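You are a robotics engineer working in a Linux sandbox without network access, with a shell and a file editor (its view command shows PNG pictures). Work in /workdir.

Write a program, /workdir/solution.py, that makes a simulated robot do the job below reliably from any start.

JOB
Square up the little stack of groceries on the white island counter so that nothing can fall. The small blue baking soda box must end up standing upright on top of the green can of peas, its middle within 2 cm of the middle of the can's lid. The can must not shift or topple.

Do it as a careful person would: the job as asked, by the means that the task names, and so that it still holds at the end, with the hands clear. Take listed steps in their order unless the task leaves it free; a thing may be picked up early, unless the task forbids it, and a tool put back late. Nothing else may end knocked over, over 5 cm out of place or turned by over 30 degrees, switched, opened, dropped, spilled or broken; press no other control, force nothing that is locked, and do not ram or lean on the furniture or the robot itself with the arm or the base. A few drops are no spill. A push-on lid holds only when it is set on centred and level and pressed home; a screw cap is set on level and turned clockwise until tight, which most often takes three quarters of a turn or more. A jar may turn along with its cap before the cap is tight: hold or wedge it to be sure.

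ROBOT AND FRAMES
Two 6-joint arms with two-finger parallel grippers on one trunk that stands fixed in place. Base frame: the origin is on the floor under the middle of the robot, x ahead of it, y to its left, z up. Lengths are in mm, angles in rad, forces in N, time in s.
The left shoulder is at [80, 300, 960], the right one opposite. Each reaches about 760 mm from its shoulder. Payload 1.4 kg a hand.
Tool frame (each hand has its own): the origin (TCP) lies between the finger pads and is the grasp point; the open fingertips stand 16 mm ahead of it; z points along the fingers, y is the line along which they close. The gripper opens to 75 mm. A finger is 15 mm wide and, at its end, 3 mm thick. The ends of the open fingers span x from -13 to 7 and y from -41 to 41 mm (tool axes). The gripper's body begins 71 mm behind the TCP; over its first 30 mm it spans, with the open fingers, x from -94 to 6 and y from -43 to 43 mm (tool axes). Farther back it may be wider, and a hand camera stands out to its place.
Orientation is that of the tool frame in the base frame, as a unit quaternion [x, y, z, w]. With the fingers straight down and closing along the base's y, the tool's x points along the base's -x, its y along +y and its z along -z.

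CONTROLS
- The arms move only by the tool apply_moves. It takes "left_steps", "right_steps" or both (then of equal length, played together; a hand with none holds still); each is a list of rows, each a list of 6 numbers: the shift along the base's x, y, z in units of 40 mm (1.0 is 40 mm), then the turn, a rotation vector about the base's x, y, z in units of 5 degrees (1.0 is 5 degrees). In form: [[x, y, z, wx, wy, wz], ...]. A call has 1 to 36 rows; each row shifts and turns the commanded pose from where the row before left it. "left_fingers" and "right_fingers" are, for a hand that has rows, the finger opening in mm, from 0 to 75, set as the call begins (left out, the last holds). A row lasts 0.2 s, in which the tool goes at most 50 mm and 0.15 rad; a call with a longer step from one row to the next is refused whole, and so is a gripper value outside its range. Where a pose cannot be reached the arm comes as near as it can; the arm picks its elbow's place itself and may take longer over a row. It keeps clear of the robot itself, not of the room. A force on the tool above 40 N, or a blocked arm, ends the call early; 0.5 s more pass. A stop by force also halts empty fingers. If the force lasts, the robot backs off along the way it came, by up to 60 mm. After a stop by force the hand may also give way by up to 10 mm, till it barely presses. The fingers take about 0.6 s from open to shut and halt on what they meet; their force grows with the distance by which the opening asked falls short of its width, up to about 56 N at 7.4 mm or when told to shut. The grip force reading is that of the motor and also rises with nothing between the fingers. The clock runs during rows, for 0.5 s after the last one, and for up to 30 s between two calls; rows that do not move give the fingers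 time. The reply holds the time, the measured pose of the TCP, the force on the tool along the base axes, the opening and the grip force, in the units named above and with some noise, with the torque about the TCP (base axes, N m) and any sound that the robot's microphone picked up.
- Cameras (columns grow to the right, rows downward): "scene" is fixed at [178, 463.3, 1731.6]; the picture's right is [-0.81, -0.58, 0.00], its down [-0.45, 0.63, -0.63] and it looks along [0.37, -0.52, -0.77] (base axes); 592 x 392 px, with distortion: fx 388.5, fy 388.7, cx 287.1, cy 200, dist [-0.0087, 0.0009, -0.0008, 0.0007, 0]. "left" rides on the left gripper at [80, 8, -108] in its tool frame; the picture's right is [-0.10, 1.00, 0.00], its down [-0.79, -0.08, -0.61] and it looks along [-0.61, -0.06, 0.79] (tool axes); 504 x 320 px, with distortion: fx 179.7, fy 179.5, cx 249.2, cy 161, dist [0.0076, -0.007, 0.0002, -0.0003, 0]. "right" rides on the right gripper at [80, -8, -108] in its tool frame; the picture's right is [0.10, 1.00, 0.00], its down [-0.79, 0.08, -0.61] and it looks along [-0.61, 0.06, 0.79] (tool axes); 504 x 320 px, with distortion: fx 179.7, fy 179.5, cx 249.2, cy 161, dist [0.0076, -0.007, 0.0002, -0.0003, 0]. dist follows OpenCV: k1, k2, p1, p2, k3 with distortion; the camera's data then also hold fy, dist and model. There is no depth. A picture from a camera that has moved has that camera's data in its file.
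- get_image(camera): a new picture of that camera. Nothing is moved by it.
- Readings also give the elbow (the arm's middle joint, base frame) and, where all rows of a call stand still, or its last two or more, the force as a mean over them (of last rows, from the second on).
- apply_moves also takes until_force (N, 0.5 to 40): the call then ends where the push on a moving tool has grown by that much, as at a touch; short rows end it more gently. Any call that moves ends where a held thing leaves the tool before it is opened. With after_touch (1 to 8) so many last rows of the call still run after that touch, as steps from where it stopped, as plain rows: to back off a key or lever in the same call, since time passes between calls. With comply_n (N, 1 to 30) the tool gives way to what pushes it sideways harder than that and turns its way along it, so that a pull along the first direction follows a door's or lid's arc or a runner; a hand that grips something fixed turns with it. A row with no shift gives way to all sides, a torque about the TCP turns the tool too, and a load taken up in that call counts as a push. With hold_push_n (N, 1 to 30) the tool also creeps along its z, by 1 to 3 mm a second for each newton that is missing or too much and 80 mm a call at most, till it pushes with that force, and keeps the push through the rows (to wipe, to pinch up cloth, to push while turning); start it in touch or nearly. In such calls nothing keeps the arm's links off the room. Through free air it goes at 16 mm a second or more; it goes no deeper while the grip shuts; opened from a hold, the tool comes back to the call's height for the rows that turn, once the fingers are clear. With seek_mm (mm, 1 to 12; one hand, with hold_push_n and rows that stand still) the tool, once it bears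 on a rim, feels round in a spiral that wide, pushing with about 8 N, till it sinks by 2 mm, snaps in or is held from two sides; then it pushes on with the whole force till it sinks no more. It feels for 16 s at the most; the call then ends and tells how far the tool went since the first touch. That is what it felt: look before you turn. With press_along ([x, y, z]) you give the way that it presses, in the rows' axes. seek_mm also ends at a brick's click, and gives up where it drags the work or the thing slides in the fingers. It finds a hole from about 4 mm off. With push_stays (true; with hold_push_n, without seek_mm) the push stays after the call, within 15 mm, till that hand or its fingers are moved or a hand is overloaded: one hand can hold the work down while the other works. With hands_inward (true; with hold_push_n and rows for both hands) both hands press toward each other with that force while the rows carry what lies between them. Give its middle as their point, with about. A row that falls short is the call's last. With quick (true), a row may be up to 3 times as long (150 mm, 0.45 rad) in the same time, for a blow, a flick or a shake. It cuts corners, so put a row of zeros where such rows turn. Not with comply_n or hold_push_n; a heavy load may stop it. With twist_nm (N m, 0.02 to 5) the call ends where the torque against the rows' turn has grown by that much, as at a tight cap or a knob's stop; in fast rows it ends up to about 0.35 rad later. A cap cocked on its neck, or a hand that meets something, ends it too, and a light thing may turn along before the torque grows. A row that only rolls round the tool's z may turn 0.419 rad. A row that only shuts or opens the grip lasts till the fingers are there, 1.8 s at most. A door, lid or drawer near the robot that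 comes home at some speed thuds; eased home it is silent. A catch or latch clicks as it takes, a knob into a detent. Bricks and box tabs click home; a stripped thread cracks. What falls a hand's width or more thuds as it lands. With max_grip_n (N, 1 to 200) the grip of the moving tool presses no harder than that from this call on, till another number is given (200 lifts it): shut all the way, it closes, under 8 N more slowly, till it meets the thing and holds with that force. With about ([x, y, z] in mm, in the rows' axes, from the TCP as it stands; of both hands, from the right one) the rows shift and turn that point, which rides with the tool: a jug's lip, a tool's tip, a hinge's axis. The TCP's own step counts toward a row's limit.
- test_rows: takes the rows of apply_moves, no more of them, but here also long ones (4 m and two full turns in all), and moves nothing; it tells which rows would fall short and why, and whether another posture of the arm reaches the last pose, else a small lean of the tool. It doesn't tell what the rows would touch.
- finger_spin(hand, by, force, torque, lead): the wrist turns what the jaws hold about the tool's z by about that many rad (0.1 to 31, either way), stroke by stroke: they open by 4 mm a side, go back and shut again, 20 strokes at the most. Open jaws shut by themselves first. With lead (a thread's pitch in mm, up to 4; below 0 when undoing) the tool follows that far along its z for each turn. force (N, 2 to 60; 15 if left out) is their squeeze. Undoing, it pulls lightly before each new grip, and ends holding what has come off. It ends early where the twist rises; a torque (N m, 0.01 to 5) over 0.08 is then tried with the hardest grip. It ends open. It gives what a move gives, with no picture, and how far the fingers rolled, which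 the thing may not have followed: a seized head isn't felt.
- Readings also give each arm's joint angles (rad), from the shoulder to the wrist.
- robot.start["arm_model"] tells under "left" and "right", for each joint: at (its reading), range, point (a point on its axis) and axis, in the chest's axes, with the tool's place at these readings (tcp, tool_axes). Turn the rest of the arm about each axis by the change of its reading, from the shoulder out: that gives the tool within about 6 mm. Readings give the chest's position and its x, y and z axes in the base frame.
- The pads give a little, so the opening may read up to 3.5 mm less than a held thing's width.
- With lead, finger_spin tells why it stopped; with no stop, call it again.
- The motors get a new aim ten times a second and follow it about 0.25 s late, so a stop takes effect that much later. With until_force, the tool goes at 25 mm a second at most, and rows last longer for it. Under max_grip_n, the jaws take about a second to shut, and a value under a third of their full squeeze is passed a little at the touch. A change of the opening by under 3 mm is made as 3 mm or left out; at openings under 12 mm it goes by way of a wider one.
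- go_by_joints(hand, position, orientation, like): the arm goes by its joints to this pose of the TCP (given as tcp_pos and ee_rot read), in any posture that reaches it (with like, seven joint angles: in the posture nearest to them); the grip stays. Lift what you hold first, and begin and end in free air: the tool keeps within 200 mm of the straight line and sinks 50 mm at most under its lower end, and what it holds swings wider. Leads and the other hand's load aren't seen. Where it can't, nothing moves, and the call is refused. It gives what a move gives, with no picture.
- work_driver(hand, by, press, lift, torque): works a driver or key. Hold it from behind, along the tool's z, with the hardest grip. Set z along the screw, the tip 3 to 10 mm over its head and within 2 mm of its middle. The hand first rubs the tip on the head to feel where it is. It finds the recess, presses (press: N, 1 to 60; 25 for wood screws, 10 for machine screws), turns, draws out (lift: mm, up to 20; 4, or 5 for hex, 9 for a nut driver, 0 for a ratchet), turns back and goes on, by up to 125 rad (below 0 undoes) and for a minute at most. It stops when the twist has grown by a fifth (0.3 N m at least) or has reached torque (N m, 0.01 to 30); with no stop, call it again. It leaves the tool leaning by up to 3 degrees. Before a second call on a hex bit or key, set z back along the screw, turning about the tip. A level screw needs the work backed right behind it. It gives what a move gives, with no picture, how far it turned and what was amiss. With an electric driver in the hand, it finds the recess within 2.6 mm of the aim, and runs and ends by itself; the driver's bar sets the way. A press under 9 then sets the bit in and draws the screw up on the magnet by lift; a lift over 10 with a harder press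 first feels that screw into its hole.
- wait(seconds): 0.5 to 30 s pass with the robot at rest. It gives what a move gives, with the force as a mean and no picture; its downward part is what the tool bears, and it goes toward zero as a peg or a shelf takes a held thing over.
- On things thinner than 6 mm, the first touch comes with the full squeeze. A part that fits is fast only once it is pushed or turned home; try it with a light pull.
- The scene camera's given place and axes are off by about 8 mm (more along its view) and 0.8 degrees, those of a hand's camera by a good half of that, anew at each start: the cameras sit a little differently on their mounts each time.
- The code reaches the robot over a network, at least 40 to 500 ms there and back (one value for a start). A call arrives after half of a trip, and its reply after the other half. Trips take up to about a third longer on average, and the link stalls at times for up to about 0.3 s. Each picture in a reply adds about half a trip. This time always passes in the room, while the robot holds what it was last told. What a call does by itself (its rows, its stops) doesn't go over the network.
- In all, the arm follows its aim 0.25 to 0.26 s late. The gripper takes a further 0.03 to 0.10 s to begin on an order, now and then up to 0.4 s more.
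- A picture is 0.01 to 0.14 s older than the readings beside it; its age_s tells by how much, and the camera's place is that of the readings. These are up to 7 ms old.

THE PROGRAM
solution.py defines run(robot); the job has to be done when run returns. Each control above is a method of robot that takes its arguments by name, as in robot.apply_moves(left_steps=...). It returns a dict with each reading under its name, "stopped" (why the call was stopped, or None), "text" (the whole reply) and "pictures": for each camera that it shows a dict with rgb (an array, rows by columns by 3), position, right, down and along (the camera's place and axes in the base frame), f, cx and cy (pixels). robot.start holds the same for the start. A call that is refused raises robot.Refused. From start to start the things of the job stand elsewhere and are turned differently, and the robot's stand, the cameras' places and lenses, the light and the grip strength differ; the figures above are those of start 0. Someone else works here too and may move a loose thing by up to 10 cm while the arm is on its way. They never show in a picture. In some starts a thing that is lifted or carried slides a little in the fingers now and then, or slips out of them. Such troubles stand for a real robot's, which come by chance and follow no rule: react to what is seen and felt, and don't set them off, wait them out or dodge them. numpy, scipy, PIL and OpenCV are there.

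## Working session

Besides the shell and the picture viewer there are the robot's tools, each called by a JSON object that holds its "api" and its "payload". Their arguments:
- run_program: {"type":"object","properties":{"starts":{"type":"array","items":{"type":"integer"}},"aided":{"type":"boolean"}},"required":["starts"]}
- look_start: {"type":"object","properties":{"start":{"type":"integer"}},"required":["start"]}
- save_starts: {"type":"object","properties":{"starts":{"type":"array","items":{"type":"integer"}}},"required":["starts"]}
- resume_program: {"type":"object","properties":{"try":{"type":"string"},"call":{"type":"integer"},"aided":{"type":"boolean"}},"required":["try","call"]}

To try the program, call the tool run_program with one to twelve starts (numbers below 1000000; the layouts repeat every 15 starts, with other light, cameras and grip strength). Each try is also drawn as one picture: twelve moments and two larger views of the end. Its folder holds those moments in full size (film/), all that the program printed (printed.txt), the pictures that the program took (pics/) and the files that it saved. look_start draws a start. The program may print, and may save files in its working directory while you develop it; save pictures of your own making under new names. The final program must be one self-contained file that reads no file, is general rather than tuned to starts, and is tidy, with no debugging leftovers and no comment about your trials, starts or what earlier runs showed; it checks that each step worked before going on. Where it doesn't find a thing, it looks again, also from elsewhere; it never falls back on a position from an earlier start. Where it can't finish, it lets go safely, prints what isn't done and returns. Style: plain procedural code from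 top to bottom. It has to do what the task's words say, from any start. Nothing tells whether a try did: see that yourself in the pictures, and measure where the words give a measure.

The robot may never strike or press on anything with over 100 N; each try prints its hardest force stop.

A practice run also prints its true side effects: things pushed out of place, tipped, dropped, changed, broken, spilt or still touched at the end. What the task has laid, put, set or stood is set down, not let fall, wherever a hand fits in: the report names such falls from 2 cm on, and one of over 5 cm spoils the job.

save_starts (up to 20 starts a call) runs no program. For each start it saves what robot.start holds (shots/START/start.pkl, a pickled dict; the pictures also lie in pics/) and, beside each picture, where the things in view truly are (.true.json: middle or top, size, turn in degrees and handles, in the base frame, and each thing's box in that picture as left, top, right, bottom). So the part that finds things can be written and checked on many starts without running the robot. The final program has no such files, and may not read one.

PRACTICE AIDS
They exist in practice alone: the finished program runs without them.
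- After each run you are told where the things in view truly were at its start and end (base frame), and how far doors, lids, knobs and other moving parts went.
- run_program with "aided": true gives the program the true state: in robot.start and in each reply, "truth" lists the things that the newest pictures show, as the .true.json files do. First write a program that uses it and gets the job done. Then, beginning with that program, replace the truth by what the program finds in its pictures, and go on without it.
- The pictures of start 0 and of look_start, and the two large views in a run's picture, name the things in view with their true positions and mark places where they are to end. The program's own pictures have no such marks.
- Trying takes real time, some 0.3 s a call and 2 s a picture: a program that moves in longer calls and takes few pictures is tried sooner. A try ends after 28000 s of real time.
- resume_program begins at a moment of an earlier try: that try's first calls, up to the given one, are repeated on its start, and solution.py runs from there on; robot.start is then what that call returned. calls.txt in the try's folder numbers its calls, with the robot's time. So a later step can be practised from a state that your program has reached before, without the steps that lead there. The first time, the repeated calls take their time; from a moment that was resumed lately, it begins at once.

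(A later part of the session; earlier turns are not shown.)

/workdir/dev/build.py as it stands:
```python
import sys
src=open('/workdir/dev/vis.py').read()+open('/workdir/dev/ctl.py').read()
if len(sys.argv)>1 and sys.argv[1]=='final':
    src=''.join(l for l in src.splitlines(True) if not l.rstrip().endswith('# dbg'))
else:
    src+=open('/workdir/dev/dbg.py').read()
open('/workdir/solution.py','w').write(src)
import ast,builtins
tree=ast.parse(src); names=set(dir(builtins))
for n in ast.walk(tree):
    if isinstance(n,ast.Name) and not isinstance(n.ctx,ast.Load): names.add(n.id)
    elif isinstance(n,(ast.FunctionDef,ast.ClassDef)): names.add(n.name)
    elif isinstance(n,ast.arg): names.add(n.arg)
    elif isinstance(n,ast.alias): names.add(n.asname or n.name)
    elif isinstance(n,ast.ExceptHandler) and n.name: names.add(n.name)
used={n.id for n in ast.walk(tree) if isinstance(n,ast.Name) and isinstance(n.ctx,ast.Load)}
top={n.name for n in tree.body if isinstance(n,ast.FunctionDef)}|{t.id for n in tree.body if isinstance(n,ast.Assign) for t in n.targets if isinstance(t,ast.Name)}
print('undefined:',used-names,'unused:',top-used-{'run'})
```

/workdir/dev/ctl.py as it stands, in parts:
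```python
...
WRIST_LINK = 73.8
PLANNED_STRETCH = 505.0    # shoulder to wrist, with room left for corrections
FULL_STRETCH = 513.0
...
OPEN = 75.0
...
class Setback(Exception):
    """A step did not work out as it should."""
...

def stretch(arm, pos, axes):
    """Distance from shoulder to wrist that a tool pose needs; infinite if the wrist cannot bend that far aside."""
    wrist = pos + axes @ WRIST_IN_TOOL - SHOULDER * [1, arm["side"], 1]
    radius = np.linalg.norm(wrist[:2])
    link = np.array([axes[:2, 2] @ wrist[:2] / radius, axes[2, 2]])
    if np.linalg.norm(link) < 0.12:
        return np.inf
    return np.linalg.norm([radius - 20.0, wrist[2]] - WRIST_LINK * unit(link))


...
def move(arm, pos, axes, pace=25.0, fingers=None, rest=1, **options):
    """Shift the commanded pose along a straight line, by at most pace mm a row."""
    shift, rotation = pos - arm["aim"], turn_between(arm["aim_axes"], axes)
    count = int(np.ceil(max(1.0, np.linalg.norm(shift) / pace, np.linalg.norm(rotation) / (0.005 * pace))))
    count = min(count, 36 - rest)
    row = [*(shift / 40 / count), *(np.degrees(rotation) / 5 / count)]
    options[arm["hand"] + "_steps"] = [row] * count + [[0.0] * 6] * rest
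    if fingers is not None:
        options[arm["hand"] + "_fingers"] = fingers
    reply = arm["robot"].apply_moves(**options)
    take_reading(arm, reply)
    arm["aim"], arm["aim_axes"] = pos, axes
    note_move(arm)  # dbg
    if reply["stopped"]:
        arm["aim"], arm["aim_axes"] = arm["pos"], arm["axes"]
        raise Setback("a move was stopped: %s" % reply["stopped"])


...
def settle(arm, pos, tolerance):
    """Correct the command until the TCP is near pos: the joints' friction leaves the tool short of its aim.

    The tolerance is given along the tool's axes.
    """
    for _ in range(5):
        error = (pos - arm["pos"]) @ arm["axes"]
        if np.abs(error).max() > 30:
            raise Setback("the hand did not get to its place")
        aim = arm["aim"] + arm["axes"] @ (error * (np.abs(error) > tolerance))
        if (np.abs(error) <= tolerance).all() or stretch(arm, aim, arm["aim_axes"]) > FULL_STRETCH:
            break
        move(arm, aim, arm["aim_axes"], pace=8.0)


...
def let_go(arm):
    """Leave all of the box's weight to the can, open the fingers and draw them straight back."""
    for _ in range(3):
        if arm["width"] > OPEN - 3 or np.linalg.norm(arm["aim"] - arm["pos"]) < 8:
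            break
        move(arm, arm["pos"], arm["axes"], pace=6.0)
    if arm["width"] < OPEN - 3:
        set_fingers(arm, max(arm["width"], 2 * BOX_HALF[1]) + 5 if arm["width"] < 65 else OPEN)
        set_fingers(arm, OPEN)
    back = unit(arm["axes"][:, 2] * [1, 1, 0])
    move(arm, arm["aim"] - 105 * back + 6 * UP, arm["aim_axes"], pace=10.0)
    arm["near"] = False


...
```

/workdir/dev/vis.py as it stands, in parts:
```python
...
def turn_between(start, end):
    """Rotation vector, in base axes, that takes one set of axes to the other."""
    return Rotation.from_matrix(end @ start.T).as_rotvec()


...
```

{"api": "run_program", "payload": {"starts": [13,26], "aided": true}}

```text
start 13: the program ran to its end; ended at 42 s after 28 calls; force stops 0; side effects: none; picture: runs/012_start13/film.png
truly, at the start (base frame, mm): food box middle [651.0, -60.0, 1078.0], turned -82.0 degrees; food can middle [671.0, -52.0, 965.0], turned -172.0 degrees; odds drawer middle [708.0, -396.0, 765.0], slid to 0.0 (shut 0.0, open 316.0); napkin drawer middle [707.0, 90.0, 765.0], slid to 0.0 (shut 0.0, open 316.0); cookie mold drawer middle [708.0, 581.0, 765.0], slid to 0.0 (shut 0.0, open 316.0)
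truly, at the end (base frame, mm): food box middle [670.0, -51.0, 1078.0], turned -77.0 degrees; food can middle [671.0, -52.0, 965.0], turned -172.0 degrees; odds drawer middle [708.0, -396.0, 765.0], slid to 0.0 (shut 0.0, open 316.0); napkin drawer middle [707.0, 90.0, 765.0], slid to 0.0 (shut 0.0, open 316.0)
truly, parts that move: odds drawer slides from 0 (shut) to 316 (open) mm: 0 at the start, 0 to 0 on the way, 0 at the end; napkin drawer slides from 0 (shut) to 316 (open) mm: 0 at the start, 0 to 0 on the way, 0 at the end; cookie mold drawer slides from 0 (shut) to 316 (open) mm: 0 at the start, 0 to 0 on the way, 0 at the end; waffle iron switch turns from 0 (shut) to 44 (open) degrees: -0 at the start, -0 to -0 on the way, -0 at the end; waffle iron lid turns from 0 (shut) to 102 (open) degrees: -0 at the start, -0 to -0 on the way, -0 at the end; nutcracker lever turns from 0 (shut) to 55 (open) degrees: -0 at the start, -0 to -0 on the way, -0 at the end
Done: the box stands on the can, 1 mm from the middle of its lid.

start 26: the program ran to its end; ended at 53 s after 29 calls; force stops 0; side effects: none; picture: runs/012_start26/film.png
truly, at the start (base frame, mm): food box middle [734.0, 1.0, 1078.0], turned 103.0 degrees; food can middle [714.0, -9.0, 965.0], turned 13.0 degrees; odds drawer middle [758.0, -396.0, 765.0], slid to 0.0 (shut 0.0, open 316.0); napkin drawer middle [757.0, 90.0, 765.0], slid to 0.0 (shut 0.0, open 316.0)
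truly, at the end (base frame, mm): food box middle [714.0, -4.0, 1078.0], turned 125.0 degrees; food can middle [714.0, -9.0, 965.0], turned 13.0 degrees; odds drawer middle [758.0, -396.0, 765.0], slid to 0.0 (shut 0.0, open 316.0)
truly, parts that move: odds drawer slides from 0 (shut) to 316 (open) mm: 0 at the start, 0 to 0 on the way, 0 at the end; napkin drawer slides from 0 (shut) to 316 (open) mm: 0 at the start, 0 to 0 on the way, 0 at the end; waffle iron switch turns from 0 (shut) to 44 (open) degrees: -0 at the start, -0 to -0 on the way, -0 at the end; nutcracker lever turns from 0 (shut) to 55 (open) degrees: -0 at the start, -0 to -0 on the way, -0 at the end; waffle iron lid turns from 0 (shut) to 102 (open) degrees: -0 at the start, -0 to -0 on the way, -0 at the end
Done: the box stands on the can, 3 mm from the middle of its lid.
```

```bash
cd /workdir; cat runs/012_start13/notes.txt | cut -c1-200; echo; cat runs/012_start26/notes.txt | cut -c1-200
```

```text
scene (array([ 648.8,  -63.2, 1059.8]), 'yaw 99', array([19.4,  9.2]), '0.72 0.85')
line_up/go_out 2.6 [396.9 301.5 970.8] lag [-0.6 -0.  -4.8] [ 0. -1.  0.] S442 Fz -2.0 w 74.9 0.0   [ 651  -60 1078] -82 t0 [671 -52 965] -172 t0
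line_up/go_out 6.4 [ 571.   116.  1077.2] lag [ 0.9 -1.7  5.8] [ 0.4 -0.1 -0.1] S436 Fz 1.2 w 74.9 0.1   [ 651  -60 1078] -82 t0 [671 -52 965] -172 t0
  look lid [ 677.7  -59.  1028.1] box in tool [-58.9  -1.5 195.9] rot [ 15.3 -14.6   6.9] up [-4.6 -1.7] off [-7.5 20.6] gap -0.2 tilt [0. 0.] 0.84 0.93
  grip (10, 32, -0.08)
square_u/line_up 9.3 [ 620.6   46.8 1067.1] lag [ 2.6 -0.2  3.7] [ 0.7 -0.2 -0.1] S447 Fz -0.3 w 74.9 0.1   [ 651  -60 1078] -82 t0 [671 -52 965] -172 t0
  look lid [ 677.   -60.8 1032.8] box in tool [-22.5  -6.4 122.7] rot [ 9.7 -1.1 -0.4] up [-4.6 -0.7] off [-7.3 21.4] gap 0.0 tilt [-0.  0.] 0.93 0.95
  grip (10, 26, 0)
square_u/reach_ro 11.9 [ 628.3   11.2 1072.7] lag [4.8 1.  3.4] [-0.2  0.1 -0.5] S460 Fz -0.7 w 74.9 0.1   [ 651  -60 1078] -82 t0 [671 -52 965] -172 t0
  look lid [ 676.5  -60.8 1033.5] box in tool [-15.4  -3.1  86.1] rot [ 9.4 -0.3 -0.6] up [-4.6 -0.3] off [-6.8 21.3] gap -0.0 tilt [0. 0.] 0.91 0.94
  grip (8, 32, -0.08)
square_u/reach_ro 14.5 [ 633.7    3.6 1071.3] lag [ 3.1 -0.7  3.6] [ 0.4 -0.1  0.1] S463 Fz 0.0 w 74.9 0.0   [ 651  -60 1078] -82 t0 [671 -52 965] -172 t0
square_u/reach_ro 16.7 [ 649.1  -48.1 1080.8] lag [ 7.3 -0.4  3.3] [-0.1  0.4 -0.1] S494 Fz -1.7 w 74.9 0.0   [ 651  -60 1078] -82 t0 [671 -52 965] -172 t0
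  look lid [ 673.2  -61.4 1034.4] box in tool [-7.6 -6.7 23. ] rot [ 7.7  4.5 -0.7] up [-4.5  0.2] off [-6.6 21.5] gap 0.1 tilt [-0. -0.] 0.82 0.96
reach_ro/settle 18.2 [ 647.7  -50.6 1070.9] lag [-2.6 -1.3  2.4] [-0.3 -0.2  0.7] S491 Fz 0.4 w 74.9 0.1   [ 651  -60 1078] -82 t0 [671 -52 965] -172 t0
square_u/close_on 19.6 [ 647.9  -50.6 1070.3] lag [-3.2 -1.9  2.4] [-0.3 -0.3  0.6] S491 Fz -0.8 w 65.1 0.1   [ 651  -60 1078] -82 t0 [671 -52 965] -172 t0
close_on/set_fing 22.0 [ 646.8  -51.3 1070.6] lag [-2.9 -0.6  2. ] [-0.3 -0.5  0.6] S491 Fz 0.7 w 50.4 36.6   [ 653  -59 1079] -77 t0 [671 -52 965] -172 t0
  look lid [ 672.7  -61.5 1035.7] box in tool [-19.4  -0.9  20.4] rot [2.2 3.7 0.4] up [-4.6  0.1] off [-3.3 19.6] gap 0.1 tilt [-0.  0.] 0.86 0.90
square_u/centre_b 24.2 [ 647.1  -50.  1071.4] lag [-34.2   1.9   3.5] [-0.1 -3.4  4.5] S494 Fz -4.3 w 50.4 36.6   [ 652  -59 1079] -77 t0 [671 -52 965] -172 t0
  look lid [ 673.4  -60.2 1036.6] box in tool [-20.2  -1.5  20.8] rot [2.8 3.6 0.6] up [-4.6  0.1] off [-3.8 20.5] gap 0.9 tilt [0.3 0.5] 0.86 0.93
square_u/centre_b 26.6 [ 664.9  -44.6 1071.7] lag [-35.5   3.8   0.5] [-0.2 -3.6  4.9] S508 Fz -5.4 w 50.4 36.6   [ 669  -56 1079] -77 t0 [671 -52 965] -172 t0
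  look lid [ 674.5  -58.3 1035. ] box in tool [-20.   -1.6  20.7] rot [2.3 3.5 0.7] up [-4.9 -0.1] off [-4.4  3.1] gap 1.3 tilt [ 0.3 -0.2] 0.85 0.96
square_u/centre_b 28.2 [ 666.2  -40.7 1071.7] lag [-35.7   4.6  -0.5] [-0.1 -3.7  4.9] S509 Fz -4.9 w 50.4 36.9   [ 670  -52 1079] -77 t1 [671 -52 965] -172 t0
  look lid [ 674.8  -58.3 1034.8] box in tool [-20.2  -1.1  20.9] rot [2.1 3.5 0.7] up [-4.9 -0.3] off [-0.9  0.5] gap 1.5 tilt [ 0.4 -0.3] 0.85 0.97
square_u/centre_b 30.8 [ 666.2  -41.4 1070.2] lag [-0.4  0.2 -0.6] [-0.   0.6 -0.2] S506 Fz 1.3 w 50.4 36.4   [ 670  -51 1078] -77 t0 [671 -52 965] -172 t0
let_go/set_fing 31.8 [ 665.6  -41.2 1066.2] lag [-4.4  1.   0.1] [0.  0.  0.6] S506 Fz -0.9 w 55.3 0.1   [ 670  -51 1078] -77 t0 [671 -52 965] -172 t0
let_go/set_fing 33.0 [ 665.6  -41.1 1063.4] lag [-7.1  1.1  0.4] [ 0.1 -0.5  0.8] S506 Fz -1.3 w 74.9 0.0   [ 670  -51 1078] -77 t0 [671 -52 965] -172 t0
square_u/let_go 36.0 [ 636.8   57.7 1068.1] lag [-8.7 -0.3 -1.6] [ 0.1 -0.7  0.8] S456 Fz -0.6 w 74.9 0.0   [ 670  -51 1078] -77 t0 [671 -52 965] -172 t0
  look lid [ 679.4  -58.1 1033.9] box in tool [-13.3   2.4 124.3] rot [1.8 3.6 1.5] up [-4.7 -0.5] off [-0.7  0.3] gap 0.0 tilt [-0.  0.] 0.93 0.98
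run/withdraw 38.7 [ 571.6  106.1 1069.6] lag [-4.   1.7 -5.1] [-0.4  0.2  0.2] S436 Fz 0.4 w 74.9 0.0   [ 670  -51 1078] -77 t0 [671 -52 965] -172 t0
run/withdraw 42.3 [396.4 300.1 977.7] lag [-1.2  1.4  2.1] [-0.   0.3 -0.6] S442 Fz 0.1 w 74.9 0.0   [ 670  -51 1078] -77 t0 [671 -52 965] -172 t0

scene (array([ 733. ,    3.2, 1073.3]), 'yaw 103', array([-20.1,  -6.7]), '0.66 0.51')
line_up/go_out 3.1 [393.7 300.2 969.8] lag [-2.3  0.4 -5.9] [-0.1 -1.  -0.1] S442 Fz -1.5 w 75.0 0.1   [ 734    1 1078] 103 t0 [714  -9 965] 13 t0
line_up/go_out 6.8 [ 630.5  162.1 1091.8] lag [3.6 3.3 0. ] [ 0.2 -0.2 -0.1] S476 Fz -1.0 w 75.0 0.1   [ 734    1 1078] 103 t0 [714  -9 965] 13 t0
  look lid [ 715.   -12.5 1015.4] box in tool [-32.    3.3 193.6] rot [ 19.2 -15.2   0.6] up [1.6 0.8] off [  5.2 -21.7] gap -0.0 tilt [ 0. -0.] 0.82 0.70
  grip (20, 16, -0.16)
square_u/line_up 10.4 [ 676.3  102.6 1063.4] lag [10.7  2.   1.8] [-0.2  0.5 -1. ] S460 Fz 2.1 w 75.0 0.1   [ 734    1 1078] 103 t0 [714  -9 965] 13 t0
  look lid [ 711.3   -2.  1013.4] box in tool [ -6.   -3.  120.2] rot [20.5  2.2 -0.6] up [ 1.9 -1.1] off [ -2.4 -25.7] gap -0.0 tilt [-0. -0.] 0.90 0.72
  grip (22, 16, -0.16)
square_u/reach_ro 13.6 [ 696.7   74.9 1057.9] lag [4.7 1.4 1. ] [-0.3 -0.1 -0.3] S468 Fz 0.3 w 75.0 0.1   [ 734    1 1078] 103 t0 [714  -9 965] 13 t0
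  look lid [ 719.1   -9.  1015.3] box in tool [-3.3 -5.3 88.9] rot [21.7  8.3 -2.2] up [ 1.7 -0.6] off [  4.2 -21.9] gap -0.0 tilt [0. 0.] 0.85 0.80
  grip (24, 16, -0.16)
square_u/reach_ro 16.6 [ 702.4   65.4 1061.6] lag [7.4 1.3 1.5] [-0.2  0.4 -0.5] S472 Fz 0.1 w 75.0 0.0   [ 734    1 1078] 103 t0 [714  -9 965] 13 t0
square_u/reach_ro 18.8 [ 730.3   28.9 1066.4] lag [6.1 0.5 1.1] [-0.4  0.4  0.1] S506 Fz -0.4 w 75.0 0.1   [ 734    1 1078] 103 t0 [714  -9 965] 13 t0
  look lid [ 720.    -6.7 1017. ] box in tool [-3.2 -6.8 30.4] rot [23.7  9.2 -1.7] up [ 1.4 -0.6] off [  3.6 -22.1] gap -0.1 tilt [0. 0.] 0.72 0.81
square_u/close_on 21.9 [ 726.    25.8 1051.9] lag [-8.3 -9.8  2.8] [ 0.8 -0.5  0.6] S496 Fz -0.6 w 72.2 0.9   [ 733    1 1078] 104 t0 [714  -9 965] 13 t0
close_on/set_fing 24.7 [ 724.6   23.7 1051.2] lag [-9.2 -7.5  2.1] [ 0.8 -0.7  0.6] S496 Fz 0.2 w 52.6 37.0   [ 737   -9 1078] 120 t0 [714  -9 965] 13 t0
  look lid [ 719.5   -8.1 1018.1] box in tool [-18.8  -4.7  41.2] rot [7.8 8.1 0.2] up [ 1.5 -0.3] off [-12.5 -20.1] gap 0.1 tilt [-0. -0.] 0.86 0.74
square_u/centre_b 27.6 [ 726.5   24.  1056. ] lag [-39.1  -2.4   3.2] [ 0.3 -5.1  4.1] S501 Fz -2.9 w 51.5 31.8   [ 740  -10 1080] 122 t4 [714  -9 965] 13 t0
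  look lid [ 720.6   -6.9 1018.9] box in tool [-16.4  -3.1  43.1] rot [ 5.3 11.7 -0.2] up [ 1.6 -0.5] off [-16.2 -21.3] gap 2.3 tilt [-3.  -0.4] 0.86 0.76
square_u/centre_b 30.8 [ 704.    28.9 1055.3] lag [-40.6  -6.8   3.2] [ 0.7 -4.4  3.6] S475 Fz -2.5 w 51.4 30.6   [ 718   -4 1081] 123 t3 [714  -9 965] 13 t0
  look lid [ 720.3   -7.6 1018.1] box in tool [-17.6  -3.1  43.2] rot [ 5.1 11.7  0.2] up [ 2.  -0.5] off [ 0.8 -5.2] gap 3.4 tilt [-2.1  0.7] 0.85 0.78
square_u/centre_b 33.0 [ 701.7   28.1 1055.4] lag [-40.4  -9.8   4.2] [ 1.1 -4.4  3.5] S472 Fz -3.2 w 51.2 30.0   [ 717   -4 1081] 124 t3 [714  -9 965] 13 t0
  look lid [ 720.    -8.1 1017.6] box in tool [-16.9  -3.1  43.3] rot [ 5.1 11.7  0.2] up [ 2.1 -0.6] off [ 1.5 -3.6] gap 3.3 tilt [-2.   0.7] 0.85 0.79
square_u/centre_b 35.0 [ 700.6   25.9 1055.5] lag [-40.3 -11.2   4.3] [ 1.2 -4.4  3.4] S471 Fz -2.7 w 51.2 29.1   [ 716   -6 1081] 124 t3 [714  -9 965] 13 t0
  look lid [ 719.8   -8.  1017.5] box in tool [-17.2  -2.9  43.5] rot [ 5.  11.7  0.2] up [ 2.1 -0.7] off [-0.  -1.8] gap 3.8 tilt [-1.8  0.8] 0.83 0.79
square_u/centre_b 38.4 [ 700.7   27.5 1052.9] lag [ 1.9 -1.   1. ] [ 0.7  0.4 -0.6] S474 Fz -1.1 w 50.9 33.3   [ 715   -6 1080] 124 t2 [714  -9 965] 13 t0
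let_go/set_fing 39.9 [ 699.9   27.  1053.9] lag [ 2.8 -0.1  0.9] [ 0.1  0.4 -0.6] S474 Fz -1.7 w 55.8 0.1   [ 714   -4 1078] 125 t0 [714  -9 965] 13 t0
let_go/set_fing 42.6 [ 699.9   26.9 1054.3] lag [3.2 0.  0.8] [ 0.1  0.5 -0.6] S474 Fz 0.2 w 74.9 0.1   [ 714   -4 1078] 125 t0 [714  -9 965] 13 t0
square_u/let_go 45.9 [ 640.4  107.9 1050.2] lag [-7.3 -2.1 -2.5] [ 0.2 -0.6  0.2] S400 Fz -0.3 w 74.9 0.0   [ 714   -4 1078] 125 t0 [714  -9 965] 13 t0
  look lid [ 719.    -6.3 1012.9] box in tool [ -4.7  -3.  139.3] rot [3.4 7.5 0.5] up [ 1.7 -0.2] off [ 1.9 -2.6] gap -0.1 tilt [ 0. -0.] 0.89 0.78
run/withdraw 49.2 [ 630.5  163.2 1094.4] lag [5.9 2.7 1.5] [ 0.2  0.6 -0.7] S476 Fz -4.1 w 74.9 0.0   [ 714   -4 1078] 125 t0 [714  -9 965] 13 t0
run/withdraw 52.9 [394.1 299.6 977.1] lag [-2.   0.9  1.4] [-0.2  0.  -0.7] S442 Fz -3.0 w 74.9 0.1   [ 714   -4 1078] 125 t0 [714  -9 965] 13 t0
```

```bash
cd /workdir; python - <<'E'
s=open('dev/ctl.py').read()
s=s.replace('''    if reply["stopped"]:
        arm["aim"], arm["aim_axes"] = arm["pos"], arm["axes"]
        raise Setback("a move was stopped: %s" % reply["stopped"])
''','''    astray = np.linalg.norm(pos - arm["pos"]) > 25 or np.linalg.norm(turn_between(arm["axes"], axes)) > 0.09
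    if reply["stopped"] or (astray and is_open(arm)):
        arm["aim"], arm["aim_axes"] = arm["pos"], arm["axes"]
        raise Setback(reply["stopped"] or "the hand did not get to its place")
''')
s=s.replace('''        if np.abs(error).max() > 30:
            raise Setback("the hand did not get to its place")
''','')
s=s.replace('''def stretch(arm''','''def is_open(arm):
    return arm["width"] > OPEN - 3


def stretch(arm''')
s=s.replace('''if arm["width"] > OPEN - 3 or np''','''if is_open(arm) or np''')
s=s.replace('''    if arm["width"] < OPEN - 3:
''','''    if not is_open(arm):
''')
s=s.replace("PLANNED_STRETCH = 505.0","PLANNED_STRETCH = 507.0")
open('dev/ctl.py','w').write(s)
E
python dev/build.py
cat > dev/sum.py <<'E'
import sys,glob,re
for d in sorted(glob.glob('/workdir/runs/%s_*'%sys.argv[1]),key=lambda d:int(d.split('start')[1])):
    t=open(d+'/notes.txt').read().splitlines()
    sh=[tuple(map(float,l.split()[-2:])) for l in t if l.startswith('  look lid')]
    k=int(d.split('start')[1])
    print(k,'L%d'%(k%15),[l.strip()[5:] for l in t if l.startswith('  grip')][-1:],'looks',len(sh),'min share',sh and (min(s[0] for s in sh),min(s[1] for s in sh)),'slides',sum('centre_b' in l for l in t),'maxS',max(map(int,re.findall(r' S(\d+)',' '.join(t)))),[l.strip()[:90] for l in t if 'SETBACK' in l or 'WEAK' in l or 'None' in l or 'TEXT' in l])
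E
```

```text
undefined: set() unused: set()
```

{"api": "run_program", "payload": {"starts": [101,102,103,104,105,106,107,108,109,110,111,112]}}

```text
start 101: the program ran to its end; ended at 44 s after 27 calls; force stops 0; side effects: none; picture: runs/013_start101/film.png
truly, at the start (base frame, mm): food box middle [734.0, 1.0, 1078.0], turned 103.0 degrees; food can middle [714.0, -9.0, 965.0], turned 13.0 degrees; odds drawer middle [758.0, -396.0, 765.0], slid to 0.0 (shut 0.0, open 316.0); napkin drawer middle [757.0, 90.0, 765.0], slid to 0.0 (shut 0.0, open 316.0)
truly, at the end (base frame, mm): food box middle [713.0, -4.0, 1078.0], turned 130.0 degrees; food can middle [714.0, -9.0, 965.0], turned 13.0 degrees; odds drawer middle [758.0, -396.0, 765.0], slid to 0.0 (shut 0.0, open 316.0)
truly, parts that move: odds drawer slides from 0 (shut) to 316 (open) mm: 0 at the start, 0 to 0 on the way, 0 at the end; napkin drawer slides from 0 (shut) to 316 (open) mm: 0 at the start, 0 to 0 on the way, 0 at the end; nutcracker lever turns from 0 (shut) to 55 (open) degrees: -0 at the start, -0 to -0 on the way, -0 at the end; waffle iron switch turns from 0 (shut) to 44 (open) degrees: -0 at the start, -0 to -0 on the way, -0 at the end; waffle iron lid turns from 0 (shut) to 102 (open) degrees: -0 at the start, -0 to -0 on the way, -0 at the end
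Done: the box stands on the can, 3 mm from the middle of its lid.

start 102: the program ran to its end; ended at 40 s after 27 calls; force stops 0; side effects: none; picture: runs/013_start102/film.png
truly, at the start (base frame, mm): food box middle [656.0, 31.0, 1078.0], turned -40.0 degrees; food can middle [666.0, 51.0, 965.0], turned -130.0 degrees; odds drawer middle [708.0, -446.0, 765.0], slid to 0.0 (shut 0.0, open 316.0); cookie mold drawer middle [708.0, 531.0, 765.0], slid to 0.0 (shut 0.0, open 316.0); napkin drawer middle [707.0, 40.0, 765.0], slid to 0.0 (shut 0.0, open 316.0)
truly, at the end (base frame, mm): food box middle [667.0, 50.0, 1078.0], turned -40.0 degrees; food can middle [666.0, 51.0, 965.0], turned -130.0 degrees; odds drawer middle [708.0, -446.0, 765.0], slid to 0.0 (shut 0.0, open 316.0); cookie mold drawer middle [708.0, 531.0, 765.0], slid to 0.0 (shut 0.0, open 316.0)
truly, parts that move: odds drawer slides from 0 (shut) to 316 (open) mm: 0 at the start, 0 to 0 on the way, 0 at the end; cookie mold drawer slides from 0 (shut) to 316 (open) mm: 0 at the start, 0 to 0 on the way, 0 at the end; napkin drawer slides from 0 (shut) to 316 (open) mm: 0 at the start, 0 to 0 on the way, 0 at the end; waffle iron switch turns from 0 (shut) to 44 (open) degrees: -0 at the start, -0 to -0 on the way, -0 at the end; nutcracker lever turns from 0 (shut) to 55 (open) degrees: -0 at the start, -0 to -0 on the way, -0 at the end; waffle iron lid turns from 0 (shut) to 102 (open) degrees: -0 at the start, -0 to -0 on the way, -0 at the end
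Done: the box stands on the can, 4 mm from the middle of its lid.

start 103: the program ran to its end; ended at 44 s after 29 calls; force stops 0; side effects: none; picture: runs/013_start103/film.png
truly, at the start (base frame, mm): food box middle [651.0, -60.0, 1078.0], turned -82.0 degrees; food can middle [671.0, -52.0, 965.0], turned -172.0 degrees; odds drawer middle [708.0, -396.0, 765.0], slid to 0.0 (shut 0.0, open 316.0); napkin drawer middle [707.0, 90.0, 765.0], slid to 0.0 (shut 0.0, open 316.0); cookie mold drawer middle [708.0, 581.0, 765.0], slid to 0.0 (shut 0.0, open 316.0)
truly, at the end (base frame, mm): food box middle [672.0, -50.0, 1078.0], turned -77.0 degrees; food can middle [671.0, -52.0, 965.0], turned -172.0 degrees; odds drawer middle [708.0, -396.0, 765.0], slid to 0.0 (shut 0.0, open 316.0); napkin drawer middle [707.0, 90.0, 765.0], slid to 0.0 (shut 0.0, open 316.0)
truly, parts that move: odds drawer slides from 0 (shut) to 316 (open) mm: 0 at the start, 0 to 0 on the way, 0 at the end; napkin drawer slides from 0 (shut) to 316 (open) mm: 0 at the start, 0 to 0 on the way, 0 at the end; cookie mold drawer slides from 0 (shut) to 316 (open) mm: 0 at the start, 0 to 0 on the way, 0 at the end; waffle iron switch turns from 0 (shut) to 44 (open) degrees: -0 at the start, -0 to -0 on the way, -0 at the end; nutcracker lever turns from 0 (shut) to 55 (open) degrees: -0 at the start, -0 to -0 on the way, -0 at the end; waffle iron lid turns from 0 (shut) to 102 (open) degrees: -0 at the start, -0 to -0 on the way, -0 at the end
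Done: the box stands on the can, 1 mm from the middle of its lid.

start 104: the program ran to its end; ended at 41 s after 27 calls; force stops 0; side effects: none; picture: runs/013_start104/film.png
truly, at the start (base frame, mm): food box middle [688.0, -2.0, 1078.0], turned 46.0 degrees; food can middle [669.0, 9.0, 965.0], turned -44.0 degrees; odds drawer middle [708.0, -446.0, 765.0], slid to 0.0 (shut 0.0, open 316.0); cookie mold drawer middle [708.0, 531.0, 765.0], slid to 0.0 (shut 0.0, open 316.0); napkin drawer middle [707.0, 40.0, 765.0], slid to 0.0 (shut 0.0, open 316.0)
truly, at the end (base frame, mm): food box middle [669.0, 10.0, 1078.0], turned 45.0 degrees; food can middle [669.0, 9.0, 965.0], turned -44.0 degrees; cookie mold drawer middle [708.0, 531.0, 765.0], slid to 0.0 (shut 0.0, open 316.0); odds drawer middle [708.0, -446.0, 765.0], slid to 0.0 (shut 0.0, open 316.0); napkin drawer middle [707.0, 40.0, 765.0], slid to 0.0 (shut 0.0, open 316.0)
truly, parts that move: odds drawer slides from 0 (shut) to 316 (open) mm: 0 at the start, 0 to 0 on the way, 0 at the end; cookie mold drawer slides from 0 (shut) to 316 (open) mm: 0 at the start, 0 to 0 on the way, 0 at the end; napkin drawer slides from 0 (shut) to 316 (open) mm: 0 at the start, 0 to 0 on the way, 0 at the end; waffle iron lid turns from 0 (shut) to 102 (open) degrees: -0 at the start, -0 to -0 on the way, -0 at the end; nutcracker lever turns from 0 (shut) to 55 (open) degrees: -0 at the start, -0 to -0 on the way, -0 at the end
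Done: the box stands on the can, 1 mm from the middle of its lid.

start 105: the program ran to its end; ended at 47 s after 27 calls; force stops 0; side effects: none; picture: runs/013_start105/film.png
truly, at the start (base frame, mm): food box middle [700.0, -5.0, 1078.0], turned -32.0 degrees; food can middle [707.0, 16.0, 965.0], turned -122.0 degrees; odds drawer middle [708.0, -446.0, 765.0], slid to 0.0 (shut 0.0, open 316.0); cookie mold drawer middle [708.0, 531.0, 765.0], slid to 0.0 (shut 0.0, open 316.0); napkin drawer middle [707.0, 40.0, 765.0], slid to 0.0 (shut 0.0, open 316.0)
truly, at the end (base frame, mm): food box middle [708.0, 16.0, 1078.0], turned -33.0 degrees; food can middle [707.0, 16.0, 965.0], turned -122.0 degrees; odds drawer middle [708.0, -446.0, 765.0], slid to 0.0 (shut 0.0, open 316.0); cookie mold drawer middle [708.0, 531.0, 765.0], slid to 0.0 (shut 0.0, open 316.0)
truly, parts that move: odds drawer slides from 0 (shut) to 316 (open) mm: 0 at the start, 0 to 0 on the way, 0 at the end; cookie mold drawer slides from 0 (shut) to 316 (open) mm: 0 at the start, 0 to 0 on the way, 0 at the end; napkin drawer slides from 0 (shut) to 316 (open) mm: 0 at the start, 0 to 0 on the way, 0 at the end; waffle iron switch turns from 0 (shut) to 44 (open) degrees: -0 at the start, -0 to -0 on the way, -0 at the end; nutcracker lever turns from 0 (shut) to 55 (open) degrees: -0 at the start, -0 to -0 on the way, -0 at the end; waffle iron lid turns from 0 (shut) to 102 (open) degrees: -0 at the start, -0 to -0 on the way, -0 at the end
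Done: the box stands on the can, 4 mm from the middle of its lid.

start 106: the program ran to its end; ended at 42 s after 28 calls; force stops 0; side effects: none; picture: runs/013_start106/film.png
truly, at the start (base frame, mm): food box middle [662.0, -120.0, 1078.0], turned 111.0 degrees; food can middle [644.0, -132.0, 965.0], turned 21.0 degrees; odds drawer middle [708.0, -446.0, 765.0], slid to 0.0 (shut 0.0, open 316.0); cookie mold drawer middle [708.0, 531.0, 765.0], slid to 0.0 (shut 0.0, open 316.0); napkin drawer middle [707.0, 40.0, 765.0], slid to 0.0 (shut 0.0, open 316.0)
truly, at the end (base frame, mm): food box middle [643.0, -131.0, 1078.0], turned 111.0 degrees; food can middle [644.0, -132.0, 965.0], turned 21.0 degrees; odds drawer middle [708.0, -446.0, 765.0], slid to 0.0 (shut 0.0, open 316.0); cookie mold drawer middle [708.0, 531.0, 765.0], slid to 0.0 (shut 0.0, open 316.0)
truly, parts that move: odds drawer slides from 0 (shut) to 316 (open) mm: 0 at the start, 0 to 0 on the way, 0 at the end; cookie mold drawer slides from 0 (shut) to 316 (open) mm: 0 at the start, 0 to 0 on the way, 0 at the end; napkin drawer slides from 0 (shut) to 316 (open) mm: 0 at the start, 0 to 0 on the way, 0 at the end; waffle iron switch turns from 0 (shut) to 44 (open) degrees: -0 at the start, -0 to -0 on the way, -0 at the end; nutcracker lever turns from 0 (shut) to 55 (open) degrees: -0 at the start, -0 to -0 on the way, -0 at the end; waffle iron lid turns from 0 (shut) to 102 (open) degrees: -0 at the start, -0 to -0 on the way, -0 at the end
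Done: the box stands on the can, 1 mm from the middle of its lid.

start 107: the program ran to its end; ended at 42 s after 27 calls; force stops 0; side effects: none; picture: runs/013_start107/film.png
truly, at the start (base frame, mm): food box middle [646.0, 3.0, 1078.0], turned 114.0 degrees; food can middle [629.0, -10.0, 965.0], turned 24.0 degrees; odds drawer middle [708.0, -396.0, 765.0], slid to 0.0 (shut 0.0, open 316.0); napkin drawer middle [707.0, 90.0, 765.0], slid to 0.0 (shut 0.0, open 316.0); cookie mold drawer middle [708.0, 581.0, 765.0], slid to 0.0 (shut 0.0, open 316.0)
truly, at the end (base frame, mm): food box middle [628.0, -11.0, 1078.0], turned 115.0 degrees; food can middle [629.0, -10.0, 965.0], turned 24.0 degrees; odds drawer middle [708.0, -396.0, 765.0], slid to 0.0 (shut 0.0, open 316.0); napkin drawer middle [707.0, 90.0, 765.0], slid to 0.0 (shut 0.0, open 316.0)
truly, parts that move: odds drawer slides from 0 (shut) to 316 (open) mm: 0 at the start, 0 to 0 on the way, 0 at the end; napkin drawer slides from 0 (shut) to 316 (open) mm: 0 at the start, 0 to 0 on the way, 0 at the end; cookie mold drawer slides from 0 (shut) to 316 (open) mm: 0 at the start, 0 to 0 on the way, 0 at the end; waffle iron switch turns from 0 (shut) to 44 (open) degrees: -0 at the start, -0 to -0 on the way, -0 at the end; nutcracker lever turns from 0 (shut) to 55 (open) degrees: -0 at the start, -0 to -0 on the way, -0 at the end; waffle iron lid turns from 0 (shut) to 102 (open) degrees: -0 at the start, -0 to -0 on the way, -0 at the end
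Done: the box stands on the can, 2 mm from the middle of its lid.

start 108: the program ran to its end; ended at 42 s after 29 calls; force stops 0; side effects: none; picture: runs/013_start108/film.png
truly, at the start (base frame, mm): food box middle [677.0, 32.0, 1078.0], turned 30.0 degrees; food can middle [662.0, 48.0, 965.0], turned -60.0 degrees; odds drawer middle [708.0, -396.0, 765.0], slid to 0.0 (shut 0.0, open 316.0); napkin drawer middle [707.0, 90.0, 765.0], slid to 0.0 (shut 0.0, open 316.0); cookie mold drawer middle [708.0, 581.0, 765.0], slid to 0.0 (shut 0.0, open 316.0)
truly, at the end (base frame, mm): food box middle [666.0, 48.0, 1078.0], turned 29.0 degrees; food can middle [662.0, 48.0, 965.0], turned -60.0 degrees; odds drawer middle [708.0, -396.0, 765.0], slid to 0.0 (shut 0.0, open 316.0); napkin drawer middle [707.0, 90.0, 765.0], slid to 0.0 (shut 0.0, open 316.0); cookie mold drawer middle [708.0, 581.0, 765.0], slid to 0.0 (shut 0.0, open 316.0)
truly, parts that move: odds drawer slides from 0 (shut) to 316 (open) mm: 0 at the start, 0 to 0 on the way, 0 at the end; napkin drawer slides from 0 (shut) to 316 (open) mm: 0 at the start, 0 to 0 on the way, 0 at the end; cookie mold drawer slides from 0 (shut) to 316 (open) mm: 0 at the start, 0 to 0 on the way, 0 at the end; waffle iron switch turns from 0 (shut) to 44 (open) degrees: -0 at the start, -0 to -0 on the way, -0 at the end; waffle iron lid turns from 0 (shut) to 102 (open) degrees: -0 at the start, -0 to -0 on the way, -0 at the end; nutcracker lever turns from 0 (shut) to 55 (open) degrees: -0 at the start, -0 to -0 on the way, -0 at the end
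Done: the box stands on the can, 3 mm from the middle of its lid.

start 109: the program ran to its end; ended at 48 s after 29 calls; force stops 0; side effects: none; picture: runs/013_start109/film.png
truly, at the start (base frame, mm): food box middle [657.0, 17.0, 1078.0], turned -28.0 degrees; food can middle [663.0, 38.0, 965.0], turned -119.0 degrees; cookie mold drawer middle [708.0, 481.0, 765.0], slid to 0.0 (shut 0.0, open 316.0); odds drawer middle [708.0, -496.0, 765.0], slid to 0.0 (shut 0.0, open 316.0); napkin drawer middle [707.0, -10.0, 765.0], slid to 0.0 (shut 0.0, open 316.0)
truly, at the end (base frame, mm): food box middle [666.0, 40.0, 1078.0], turned -29.0 degrees; food can middle [663.0, 38.0, 965.0], turned -118.0 degrees; odds drawer middle [708.0, -496.0, 765.0], slid to 0.0 (shut 0.0, open 316.0); cookie mold drawer middle [708.0, 481.0, 765.0], slid to 0.0 (shut 0.0, open 316.0); napkin drawer middle [707.0, -10.0, 765.0], slid to 0.0 (shut 0.0, open 316.0)
truly, parts that move: cookie mold drawer slides from 0 (shut) to 316 (open) mm: 0 at the start, 0 to 0 on the way, 0 at the end; odds drawer slides from 0 (shut) to 316 (open) mm: 0 at the start, 0 to 0 on the way, 0 at the end; napkin drawer slides from 0 (shut) to 316 (open) mm: 0 at the start, 0 to 0 on the way, 0 at the end; waffle iron switch turns from 0 (shut) to 44 (open) degrees: -0 at the start, -0 to -0 on the way, -0 at the end; nutcracker lever turns from 0 (shut) to 55 (open) degrees: -0 at the start, -0 to -0 on the way, -0 at the end; waffle iron lid turns from 0 (shut) to 102 (open) degrees: -0 at the start, -0 to -0 on the way, -0 at the end
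Done: the box stands on the can, 6 mm from the middle of its lid.

start 110: the program ran to its end; ended at 45 s after 29 calls; force stops 0; side effects: none; picture: runs/013_start110/film.png
truly, at the start (base frame, mm): food box middle [642.0, -59.0, 1078.0], turned 12.0 degrees; food can middle [633.0, -39.0, 965.0], turned -79.0 degrees; odds drawer middle [708.0, -396.0, 765.0], slid to 0.0 (shut 0.0, open 316.0); napkin drawer middle [707.0, 90.0, 765.0], slid to 0.0 (shut 0.0, open 316.0); cookie mold drawer middle [708.0, 581.0, 765.0], slid to 0.0 (shut 0.0, open 316.0)
truly, at the end (base frame, mm): food box middle [634.0, -40.0, 1078.0], turned 11.0 degrees; food can middle [633.0, -39.0, 965.0], turned -79.0 degrees; odds drawer middle [708.0, -396.0, 765.0], slid to 0.0 (shut 0.0, open 316.0); napkin drawer middle [707.0, 90.0, 765.0], slid to 0.0 (shut 0.0, open 316.0)
truly, parts that move: odds drawer slides from 0 (shut) to 316 (open) mm: 0 at the start, 0 to 0 on the way, 0 at the end; napkin drawer slides from 0 (shut) to 316 (open) mm: 0 at the start, 0 to 0 on the way, 0 at the end; cookie mold drawer slides from 0 (shut) to 316 (open) mm: 0 at the start, 0 to 0 on the way, 0 at the end; waffle iron switch turns from 0 (shut) to 44 (open) degrees: -0 at the start, -0 to -0 on the way, -0 at the end; waffle iron lid turns from 0 (shut) to 102 (open) degrees: -0 at the start, -0 to -0 on the way, -0 at the end
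Done: the box stands on the can, 5 mm from the middle of its lid.

start 111: the program ran to its end; ended at 51 s after 36 calls; force stops 0; side effects: none; picture: runs/013_start111/film.png
truly, at the start (base frame, mm): food box middle [713.0, 29.0, 1078.0], turned 44.0 degrees; food can middle [695.0, 41.0, 965.0], turned -46.0 degrees; odds drawer middle [708.0, -396.0, 765.0], slid to 0.0 (shut 0.0, open 316.0); napkin drawer middle [707.0, 90.0, 765.0], slid to 0.0 (shut 0.0, open 316.0); cookie mold drawer middle [708.0, 581.0, 765.0], slid to 0.0 (shut 0.0, open 316.0)
truly, at the end (base frame, mm): food box middle [698.0, 43.0, 1078.0], turned 45.0 degrees; food can middle [695.0, 41.0, 965.0], turned -46.0 degrees; odds drawer middle [708.0, -396.0, 765.0], slid to 0.0 (shut 0.0, open 316.0); napkin drawer middle [707.0, 90.0, 765.0], slid to 0.0 (shut 0.0, open 316.0); cookie mold drawer middle [708.0, 581.0, 765.0], slid to 0.0 (shut 0.0, open 316.0)
truly, parts that move: odds drawer slides from 0 (shut) to 316 (open) mm: 0 at the start, 0 to 0 on the way, 0 at the end; napkin drawer slides from 0 (shut) to 316 (open) mm: 0 at the start, 0 to 0 on the way, 0 at the end; cookie mold drawer slides from 0 (shut) to 316 (open) mm: 0 at the start, 0 to 0 on the way, 0 at the end; waffle iron switch turns from 0 (shut) to 44 (open) degrees: -0 at the start, -0 to -0 on the way, -0 at the end; waffle iron lid turns from 0 (shut) to 102 (open) degrees: -0 at the start, -0 to -0 on the way, -0 at the end; nutcracker lever turns from 0 (shut) to 55 (open) degrees: -0 at the start, -0 to -0 on the way, -0 at the end
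Done: the box stands on the can, 2 mm from the middle of its lid.

start 112: the program ran to its end; ended at 42 s after 29 calls; force stops 0; side effects: none; picture: runs/013_start112/film.png
truly, at the start (base frame, mm): food box middle [700.0, 82.0, 1078.0], turned 31.0 degrees; food can middle [685.0, 98.0, 965.0], turned -59.0 degrees; odds drawer middle [708.0, -446.0, 765.0], slid to 0.0 (shut 0.0, open 316.0); cookie mold drawer middle [708.0, 531.0, 765.0], slid to 0.0 (shut 0.0, open 316.0); napkin drawer middle [707.0, 40.0, 765.0], slid to 0.0 (shut 0.0, open 316.0)
truly, at the end (base frame, mm): food box middle [686.0, 99.0, 1078.0], turned 30.0 degrees; food can middle [685.0, 98.0, 965.0], turned -59.0 degrees; odds drawer middle [708.0, -446.0, 765.0], slid to 0.0 (shut 0.0, open 316.0); cookie mold drawer middle [708.0, 531.0, 765.0], slid to 0.0 (shut 0.0, open 316.0)
truly, parts that move: odds drawer slides from 0 (shut) to 316 (open) mm: 0 at the start, 0 to 0 on the way, 0 at the end; cookie mold drawer slides from 0 (shut) to 316 (open) mm: 0 at the start, 0 to 0 on the way, 0 at the end; napkin drawer slides from 0 (shut) to 316 (open) mm: 0 at the start, 0 to 0 on the way, 0 at the end; waffle iron switch turns from 0 (shut) to 44 (open) degrees: -0 at the start, -0 to -0 on the way, -0 at the end; waffle iron lid turns from 0 (shut) to 102 (open) degrees: -0 at the start, -0 to -0 on the way, -0 at the end; nutcracker lever turns from 0 (shut) to 55 (open) degrees: -0 at the start, -0 to -0 on the way, -0 at the end
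Done: the box stands on the can, 7 mm from the middle of its lid.
```

```bash
cd /workdir; cp solution.py dev/good_013.py; python dev/sum.py 013; tail -n +9 runs/013_start111/notes.txt | cut -c1-170; tail -n +10 runs/013_start101/notes.txt | head -12| cut -c1-170
```

```text
101 L11 ['(24, 16, -0.16)'] looks 9 min share (0.55, 0.55) slides 4 maxS 508 []
102 L12 ['(0, 54, 0)'] looks 9 min share (0.73, 0.94) slides 4 maxS 442 []
103 L13 ['(10, 32, 0)'] looks 9 min share (0.74, 0.89) slides 4 maxS 510 []
104 L14 ['(0, 54, 0)'] looks 9 min share (0.86, 0.82) slides 4 maxS 479 []
105 L0 ['(0, 54, 0)'] looks 9 min share (0.69, 0.89) slides 4 maxS 475 []
106 L1 ['(0, 32, -0.08)'] looks 9 min share (0.81, 0.59) slides 4 maxS 513 []
107 L2 ['(0, 54, 0)'] looks 9 min share (0.71, 0.55) slides 4 maxS 461 []
108 L3 ['(0, 54, 0)'] looks 9 min share (0.61, 0.79) slides 4 maxS 460 ['WEAK 0.85 0.22']
109 L4 ['(0, 54, 0)'] looks 10 min share (0.67, 0.91) slides 5 maxS 441 []
110 L5 ['(0, 54, 0)'] looks 9 min share (0.54, 0.74) slides 4 maxS 507 ['WEAK 0.54 0.74']
111 L6 ['(0, 54, 0)'] looks 12 min share (0.7, 0.73) slides 8 maxS 503 []
112 L7 ['(0, 54, 0)'] looks 10 min share (0.72, 0.85) slides 5 maxS 503 []
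square_u/reach_ro 11.4 [ 653.7  -28.7 1068.8] lag [6.4 1.8 3. ] [-0.1  0.5  0.2] S431 Fz -0.8 w 75.2 0.0   
  look lid [ 697.8   46.2 1025.9] box in tool [-12.5   1.3  86.4] rot [-1.3  0.2  0.4] up [-1.6 -0.4] off [-2.8 20.9] gap -0.2 tilt [ 0. -0.] 0.88 0.77
  grip (0, 54, 0)
square_u/reach_ro 13.7 [ 662.5  -23.1 1066.2] lag [3.9 2.  2.8] [-0.5  0.3  0.1] S442 Fz -0.7 w 75.2 0.0   
square_u/reach_ro 16.4 [ 713.    30.2 1071.5] lag [7.4 1.9 1. ] [-0.   0.7  0.1] S503 Fz -1.3 w 75.2 0.1   
  look lid [ 695.7   39.3 1024.9] box in tool [-11.1  -1.8  -0.7] rot [0.6 1.4 0.1] up [-1.1  0.1] off [-5.2 21.2] gap -0.1 tilt [-0.  0.] 0.79 0.87
reach_ro/settle 17.9 [ 711.3   29.1 1052. ] lag [-11.9   1.2  -2.2] [-0.  -0.8 -0.6] S498 Fz -0.9 w 75.2 0.1   
reach_ro/settle 19.0 [ 708.8   26.6 1051.3] lag [-12.5   1.1  -2. ] [-0.1 -1.1 -0.7] S496 Fz 1.3 w 75.2 0.0   
square_u/close_on 20.1 [ 708.5   26.6 1051. ] lag [-12.9  -0.2  -1.8] [-0.1 -1.  -0.6] S496 Fz -0.4 w 60.0 0.2   
close_on/set_fing 22.7 [ 709.3   24.7 1050.9] lag [-13.    1.7  -1. ] [-0.3 -1.1 -0.6] S496 Fz 0.6 w 50.0 34.9   
  look lid [ 695.8   38.  1026.3] box in tool [-33.2   0.7   4.6] rot [-0.  -0.5 -0.6] up [-1.2  0. ] off [-5.  18.9] gap -0.1 tilt [0. 0.] 0.70 0.78
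square_u/centre_b 25.1 [ 710.3   25.7 1052.7] lag [-43.7  -0.8   0. ] [-0.1 -6.4 -2.9] S499 Fz -0.5 w 50.0 35.4   
  look lid [ 696.6   38.7 1027.8] box in tool [-33.9   0.    0.9] rot [ 0.4 -3.3 -0.6] up [-1.1  0.1] off [-1.7 19.5] gap 1.0 tilt [ 2.8 -0.1] 0.76 0.80
square_u/centre_b 27.4 [ 702.2   31.4 1053.1] lag [-43.1   8.6   0.6] [-1.  -5.3 -2.5] S490 Fz 0.2 w 50.0 35.1   
  look lid [ 696.1   41.1 1028.5] box in tool [-35.4   2.   -0.1] rot [-1.3 -4.6 -1.9] up [-1.  -0.2] off [2.8 9.3] gap 2.3 tilt [ 5.  -2.1] 0.77 0.77
square_u/centre_b 29.4 [ 696.5   41.2 1053.2] lag [-42.9   7.    0.3] [-0.8 -5.3 -2.4] S489 Fz 0.4 w 50.0 35.5   
  look lid [ 695.7   40.7 1028.2] box in tool [-35.3   4.    0.2] rot [-2.9 -4.6 -3. ] up [-1.2 -0. ] off [-1.4 -3.4] gap 2.9 tilt [ 5.  -3.1] 0.80 0.73
square_u/centre_b 30.9 [ 696.5   41.  1053. ] lag [-43.1   3.7  -0.8] [-1.  -5.3 -2.4] S489 Fz -1.8 w 50.0 35.3   
  look lid [ 696.    40.4 1028.1] box in tool [-35.8   4.3   0.1] rot [-3.2 -5.  -3.2] up [-1.2 -0.1] off [-1.3 -3.9] gap 3.2 tilt [ 5.2 -3.4] 0.77 0.76
square_u/centre_b 32.7 [ 697.4   39.3 1052.9] lag [-43.2   1.6  -1.3] [-1.  -5.3 -2.4] S490 Fz -1.5 w 50.0 35.3   
  look lid [ 696.8   38.8 1028.3] box in tool [-35.6   4.7   0.1] rot [-3.3 -4.8 -3.5] up [-1.3 -0.3] off [-1.5 -4.3] gap 2.7 tilt [ 4.8 -3.6] 0.77 0.76
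square_u/centre_b 34.5 [ 697.5   37.5 1053.3] lag [-42.8  -1.5  -1.1] [-0.6 -5.  -2.3] S490 Fz -0.5 w 50.0 34.8   
  look lid [ 697.8   36.6 1028.4] box in tool [-35.4   4.3  -0.1] rot [-3.3 -4.9 -3.3] up [-1.3 -0.6] off [-1.  -5.1] gap 2.7 tilt [ 5.  -3.8] 0.78 0.77
square_u/centre_b 36.2 [ 697.1   36.6 1052.7] lag [-43.4  -6.3  -1.1] [ 0.2 -5.2 -2.3] S491 Fz -2.1 w 50.0 35.4   
square_u/centre_b 38.7 [ 695.5   37.8 1050.2] lag [-0.7 -2.   0.2] [ 0.3  0.1 -0. ] S489 Fz -0.6 w 50.0 34.9   
let_go/set_fing 40.0 [ 695.7   37.7 1050.2] lag [-0.7 -1.8  0.2] [ 0.1  0.1 -0. ] S489 Fz -1.2 w 54.8 0.1   
let_go/set_fing 41.3 [ 696.2   37.3 1050.3] lag [-0.6 -1.1  0.1] [ 0.3  0.1 -0. ] S489 Fz -1.3 w 74.8 0.1   
square_u/let_go 44.4 [ 626.9  -37.5 1046.7] lag [-10.2   0.3  -3. ] [-0.1 -0.8 -0.4] S401 Fz -0.6 w 74.8 0.1   
  look lid [ 701.3   46.2 1028.9] box in tool [-40.5   7.1 109.6] rot [-1.7 -2.5 -1.1] up [-2.1 -0.8] off [-0.  -1.6] gap -0.1 tilt [-0.  0.] 0.90 0.80
run/withdraw 47.3 [ 579.6  -97.4 1079.5] lag [-11.7  -0.5  -7.1] [ 0.3 -0.8 -0.6] S407 Fz -1.3 w 74.8 0.0   
run/withdraw 50.6 [ 398.4 -295.6  974.7] lag [ 1.1 -3.8  0.2] [0.2 0.3 0.3] S441 Fz -1.5 w 74.8 0.1   
  look lid [ 720.8  -10.  1015.9] box in tool [-2.7 -7.3 88.2] rot [23.5  8.8 -1.8] up [ 1.8 -0.3] off [  4.1 -21.9] gap -0.0 tilt [0. 0.] 0.81 0.77
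  grip (24, 16, -0.16)
square_u/reach_ro 14.5 [ 704.2   65.1 1060.7] lag [6.3 0.7 2. ] [ 0.   0.4 -0.4] S473 Fz 0.9 w 75.0 0.1   
square_u/reach_ro 16.5 [ 731.7   29.7 1068.1] lag [ 7.5 -0.3  2.9] [0.  0.4 0.2] S508 Fz 0.2 w 75.0 0.0   
  look lid [ 721.7   -8.4 1017.8] box in tool [-2.  -8.2 32. ] rot [24.   9.  -1.5] up [1.3 0. ] off [  3.4 -22. ] gap 0.0 tilt [0. 0.] 0.55 0.82
square_u/close_on 18.9 [ 725.2   24.3 1050. ] lag [-10.5  -9.1   4.6] [ 1.2 -0.7  0.9] S498 Fz -0.1 w 72.0 0.4   
close_on/set_fing 21.6 [ 723.8   20.1 1050.2] lag [-10.8  -5.3   2.2] [ 0.8 -0.7  0.5] S498 Fz 0.8 w 51.2 33.4   
  look lid [ 721.4   -9.6 1019. ] box in tool [-20.4   1.8  45.5] rot [-2.9  7.9  1.4] up [ 1.  -0.2] off [-20.7 -20.7] gap 0.0 tilt [0. 0.] 0.71 0.70
square_u/centre_b 24.3 [ 725.4   21.6 1054.6] lag [-40.4  -2.9   4.7] [ 0.6 -5.2  4.1] S500 Fz -3.8 w 50.2 33.1   
  look lid [ 722.8   -7.8 1019.8] box in tool [-17.8   0.8  47.1] rot [-0.7 11.2  0.9] up [ 1.1 -0.3] off [-21.8 -20.4] gap 1.8 tilt [-2.8  0. ] 0.72 0.73
square_u/centre_b 27.2 [ 699.5   27.6 1053.9] lag [-41.8  -6.2   4.3] [ 0.9 -4.5  3.5] S472 Fz -1.6 w 50.0 33.6   
  look lid [ 721.2   -9.  1018.2] box in tool [-18.    0.5  47.1] rot [-0.6 10.8  0.9] up [ 1.2 -0.3] off [-0.8 -5.3] gap 2.9 tilt [-1.6  0.5] 0.67 0.76
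```

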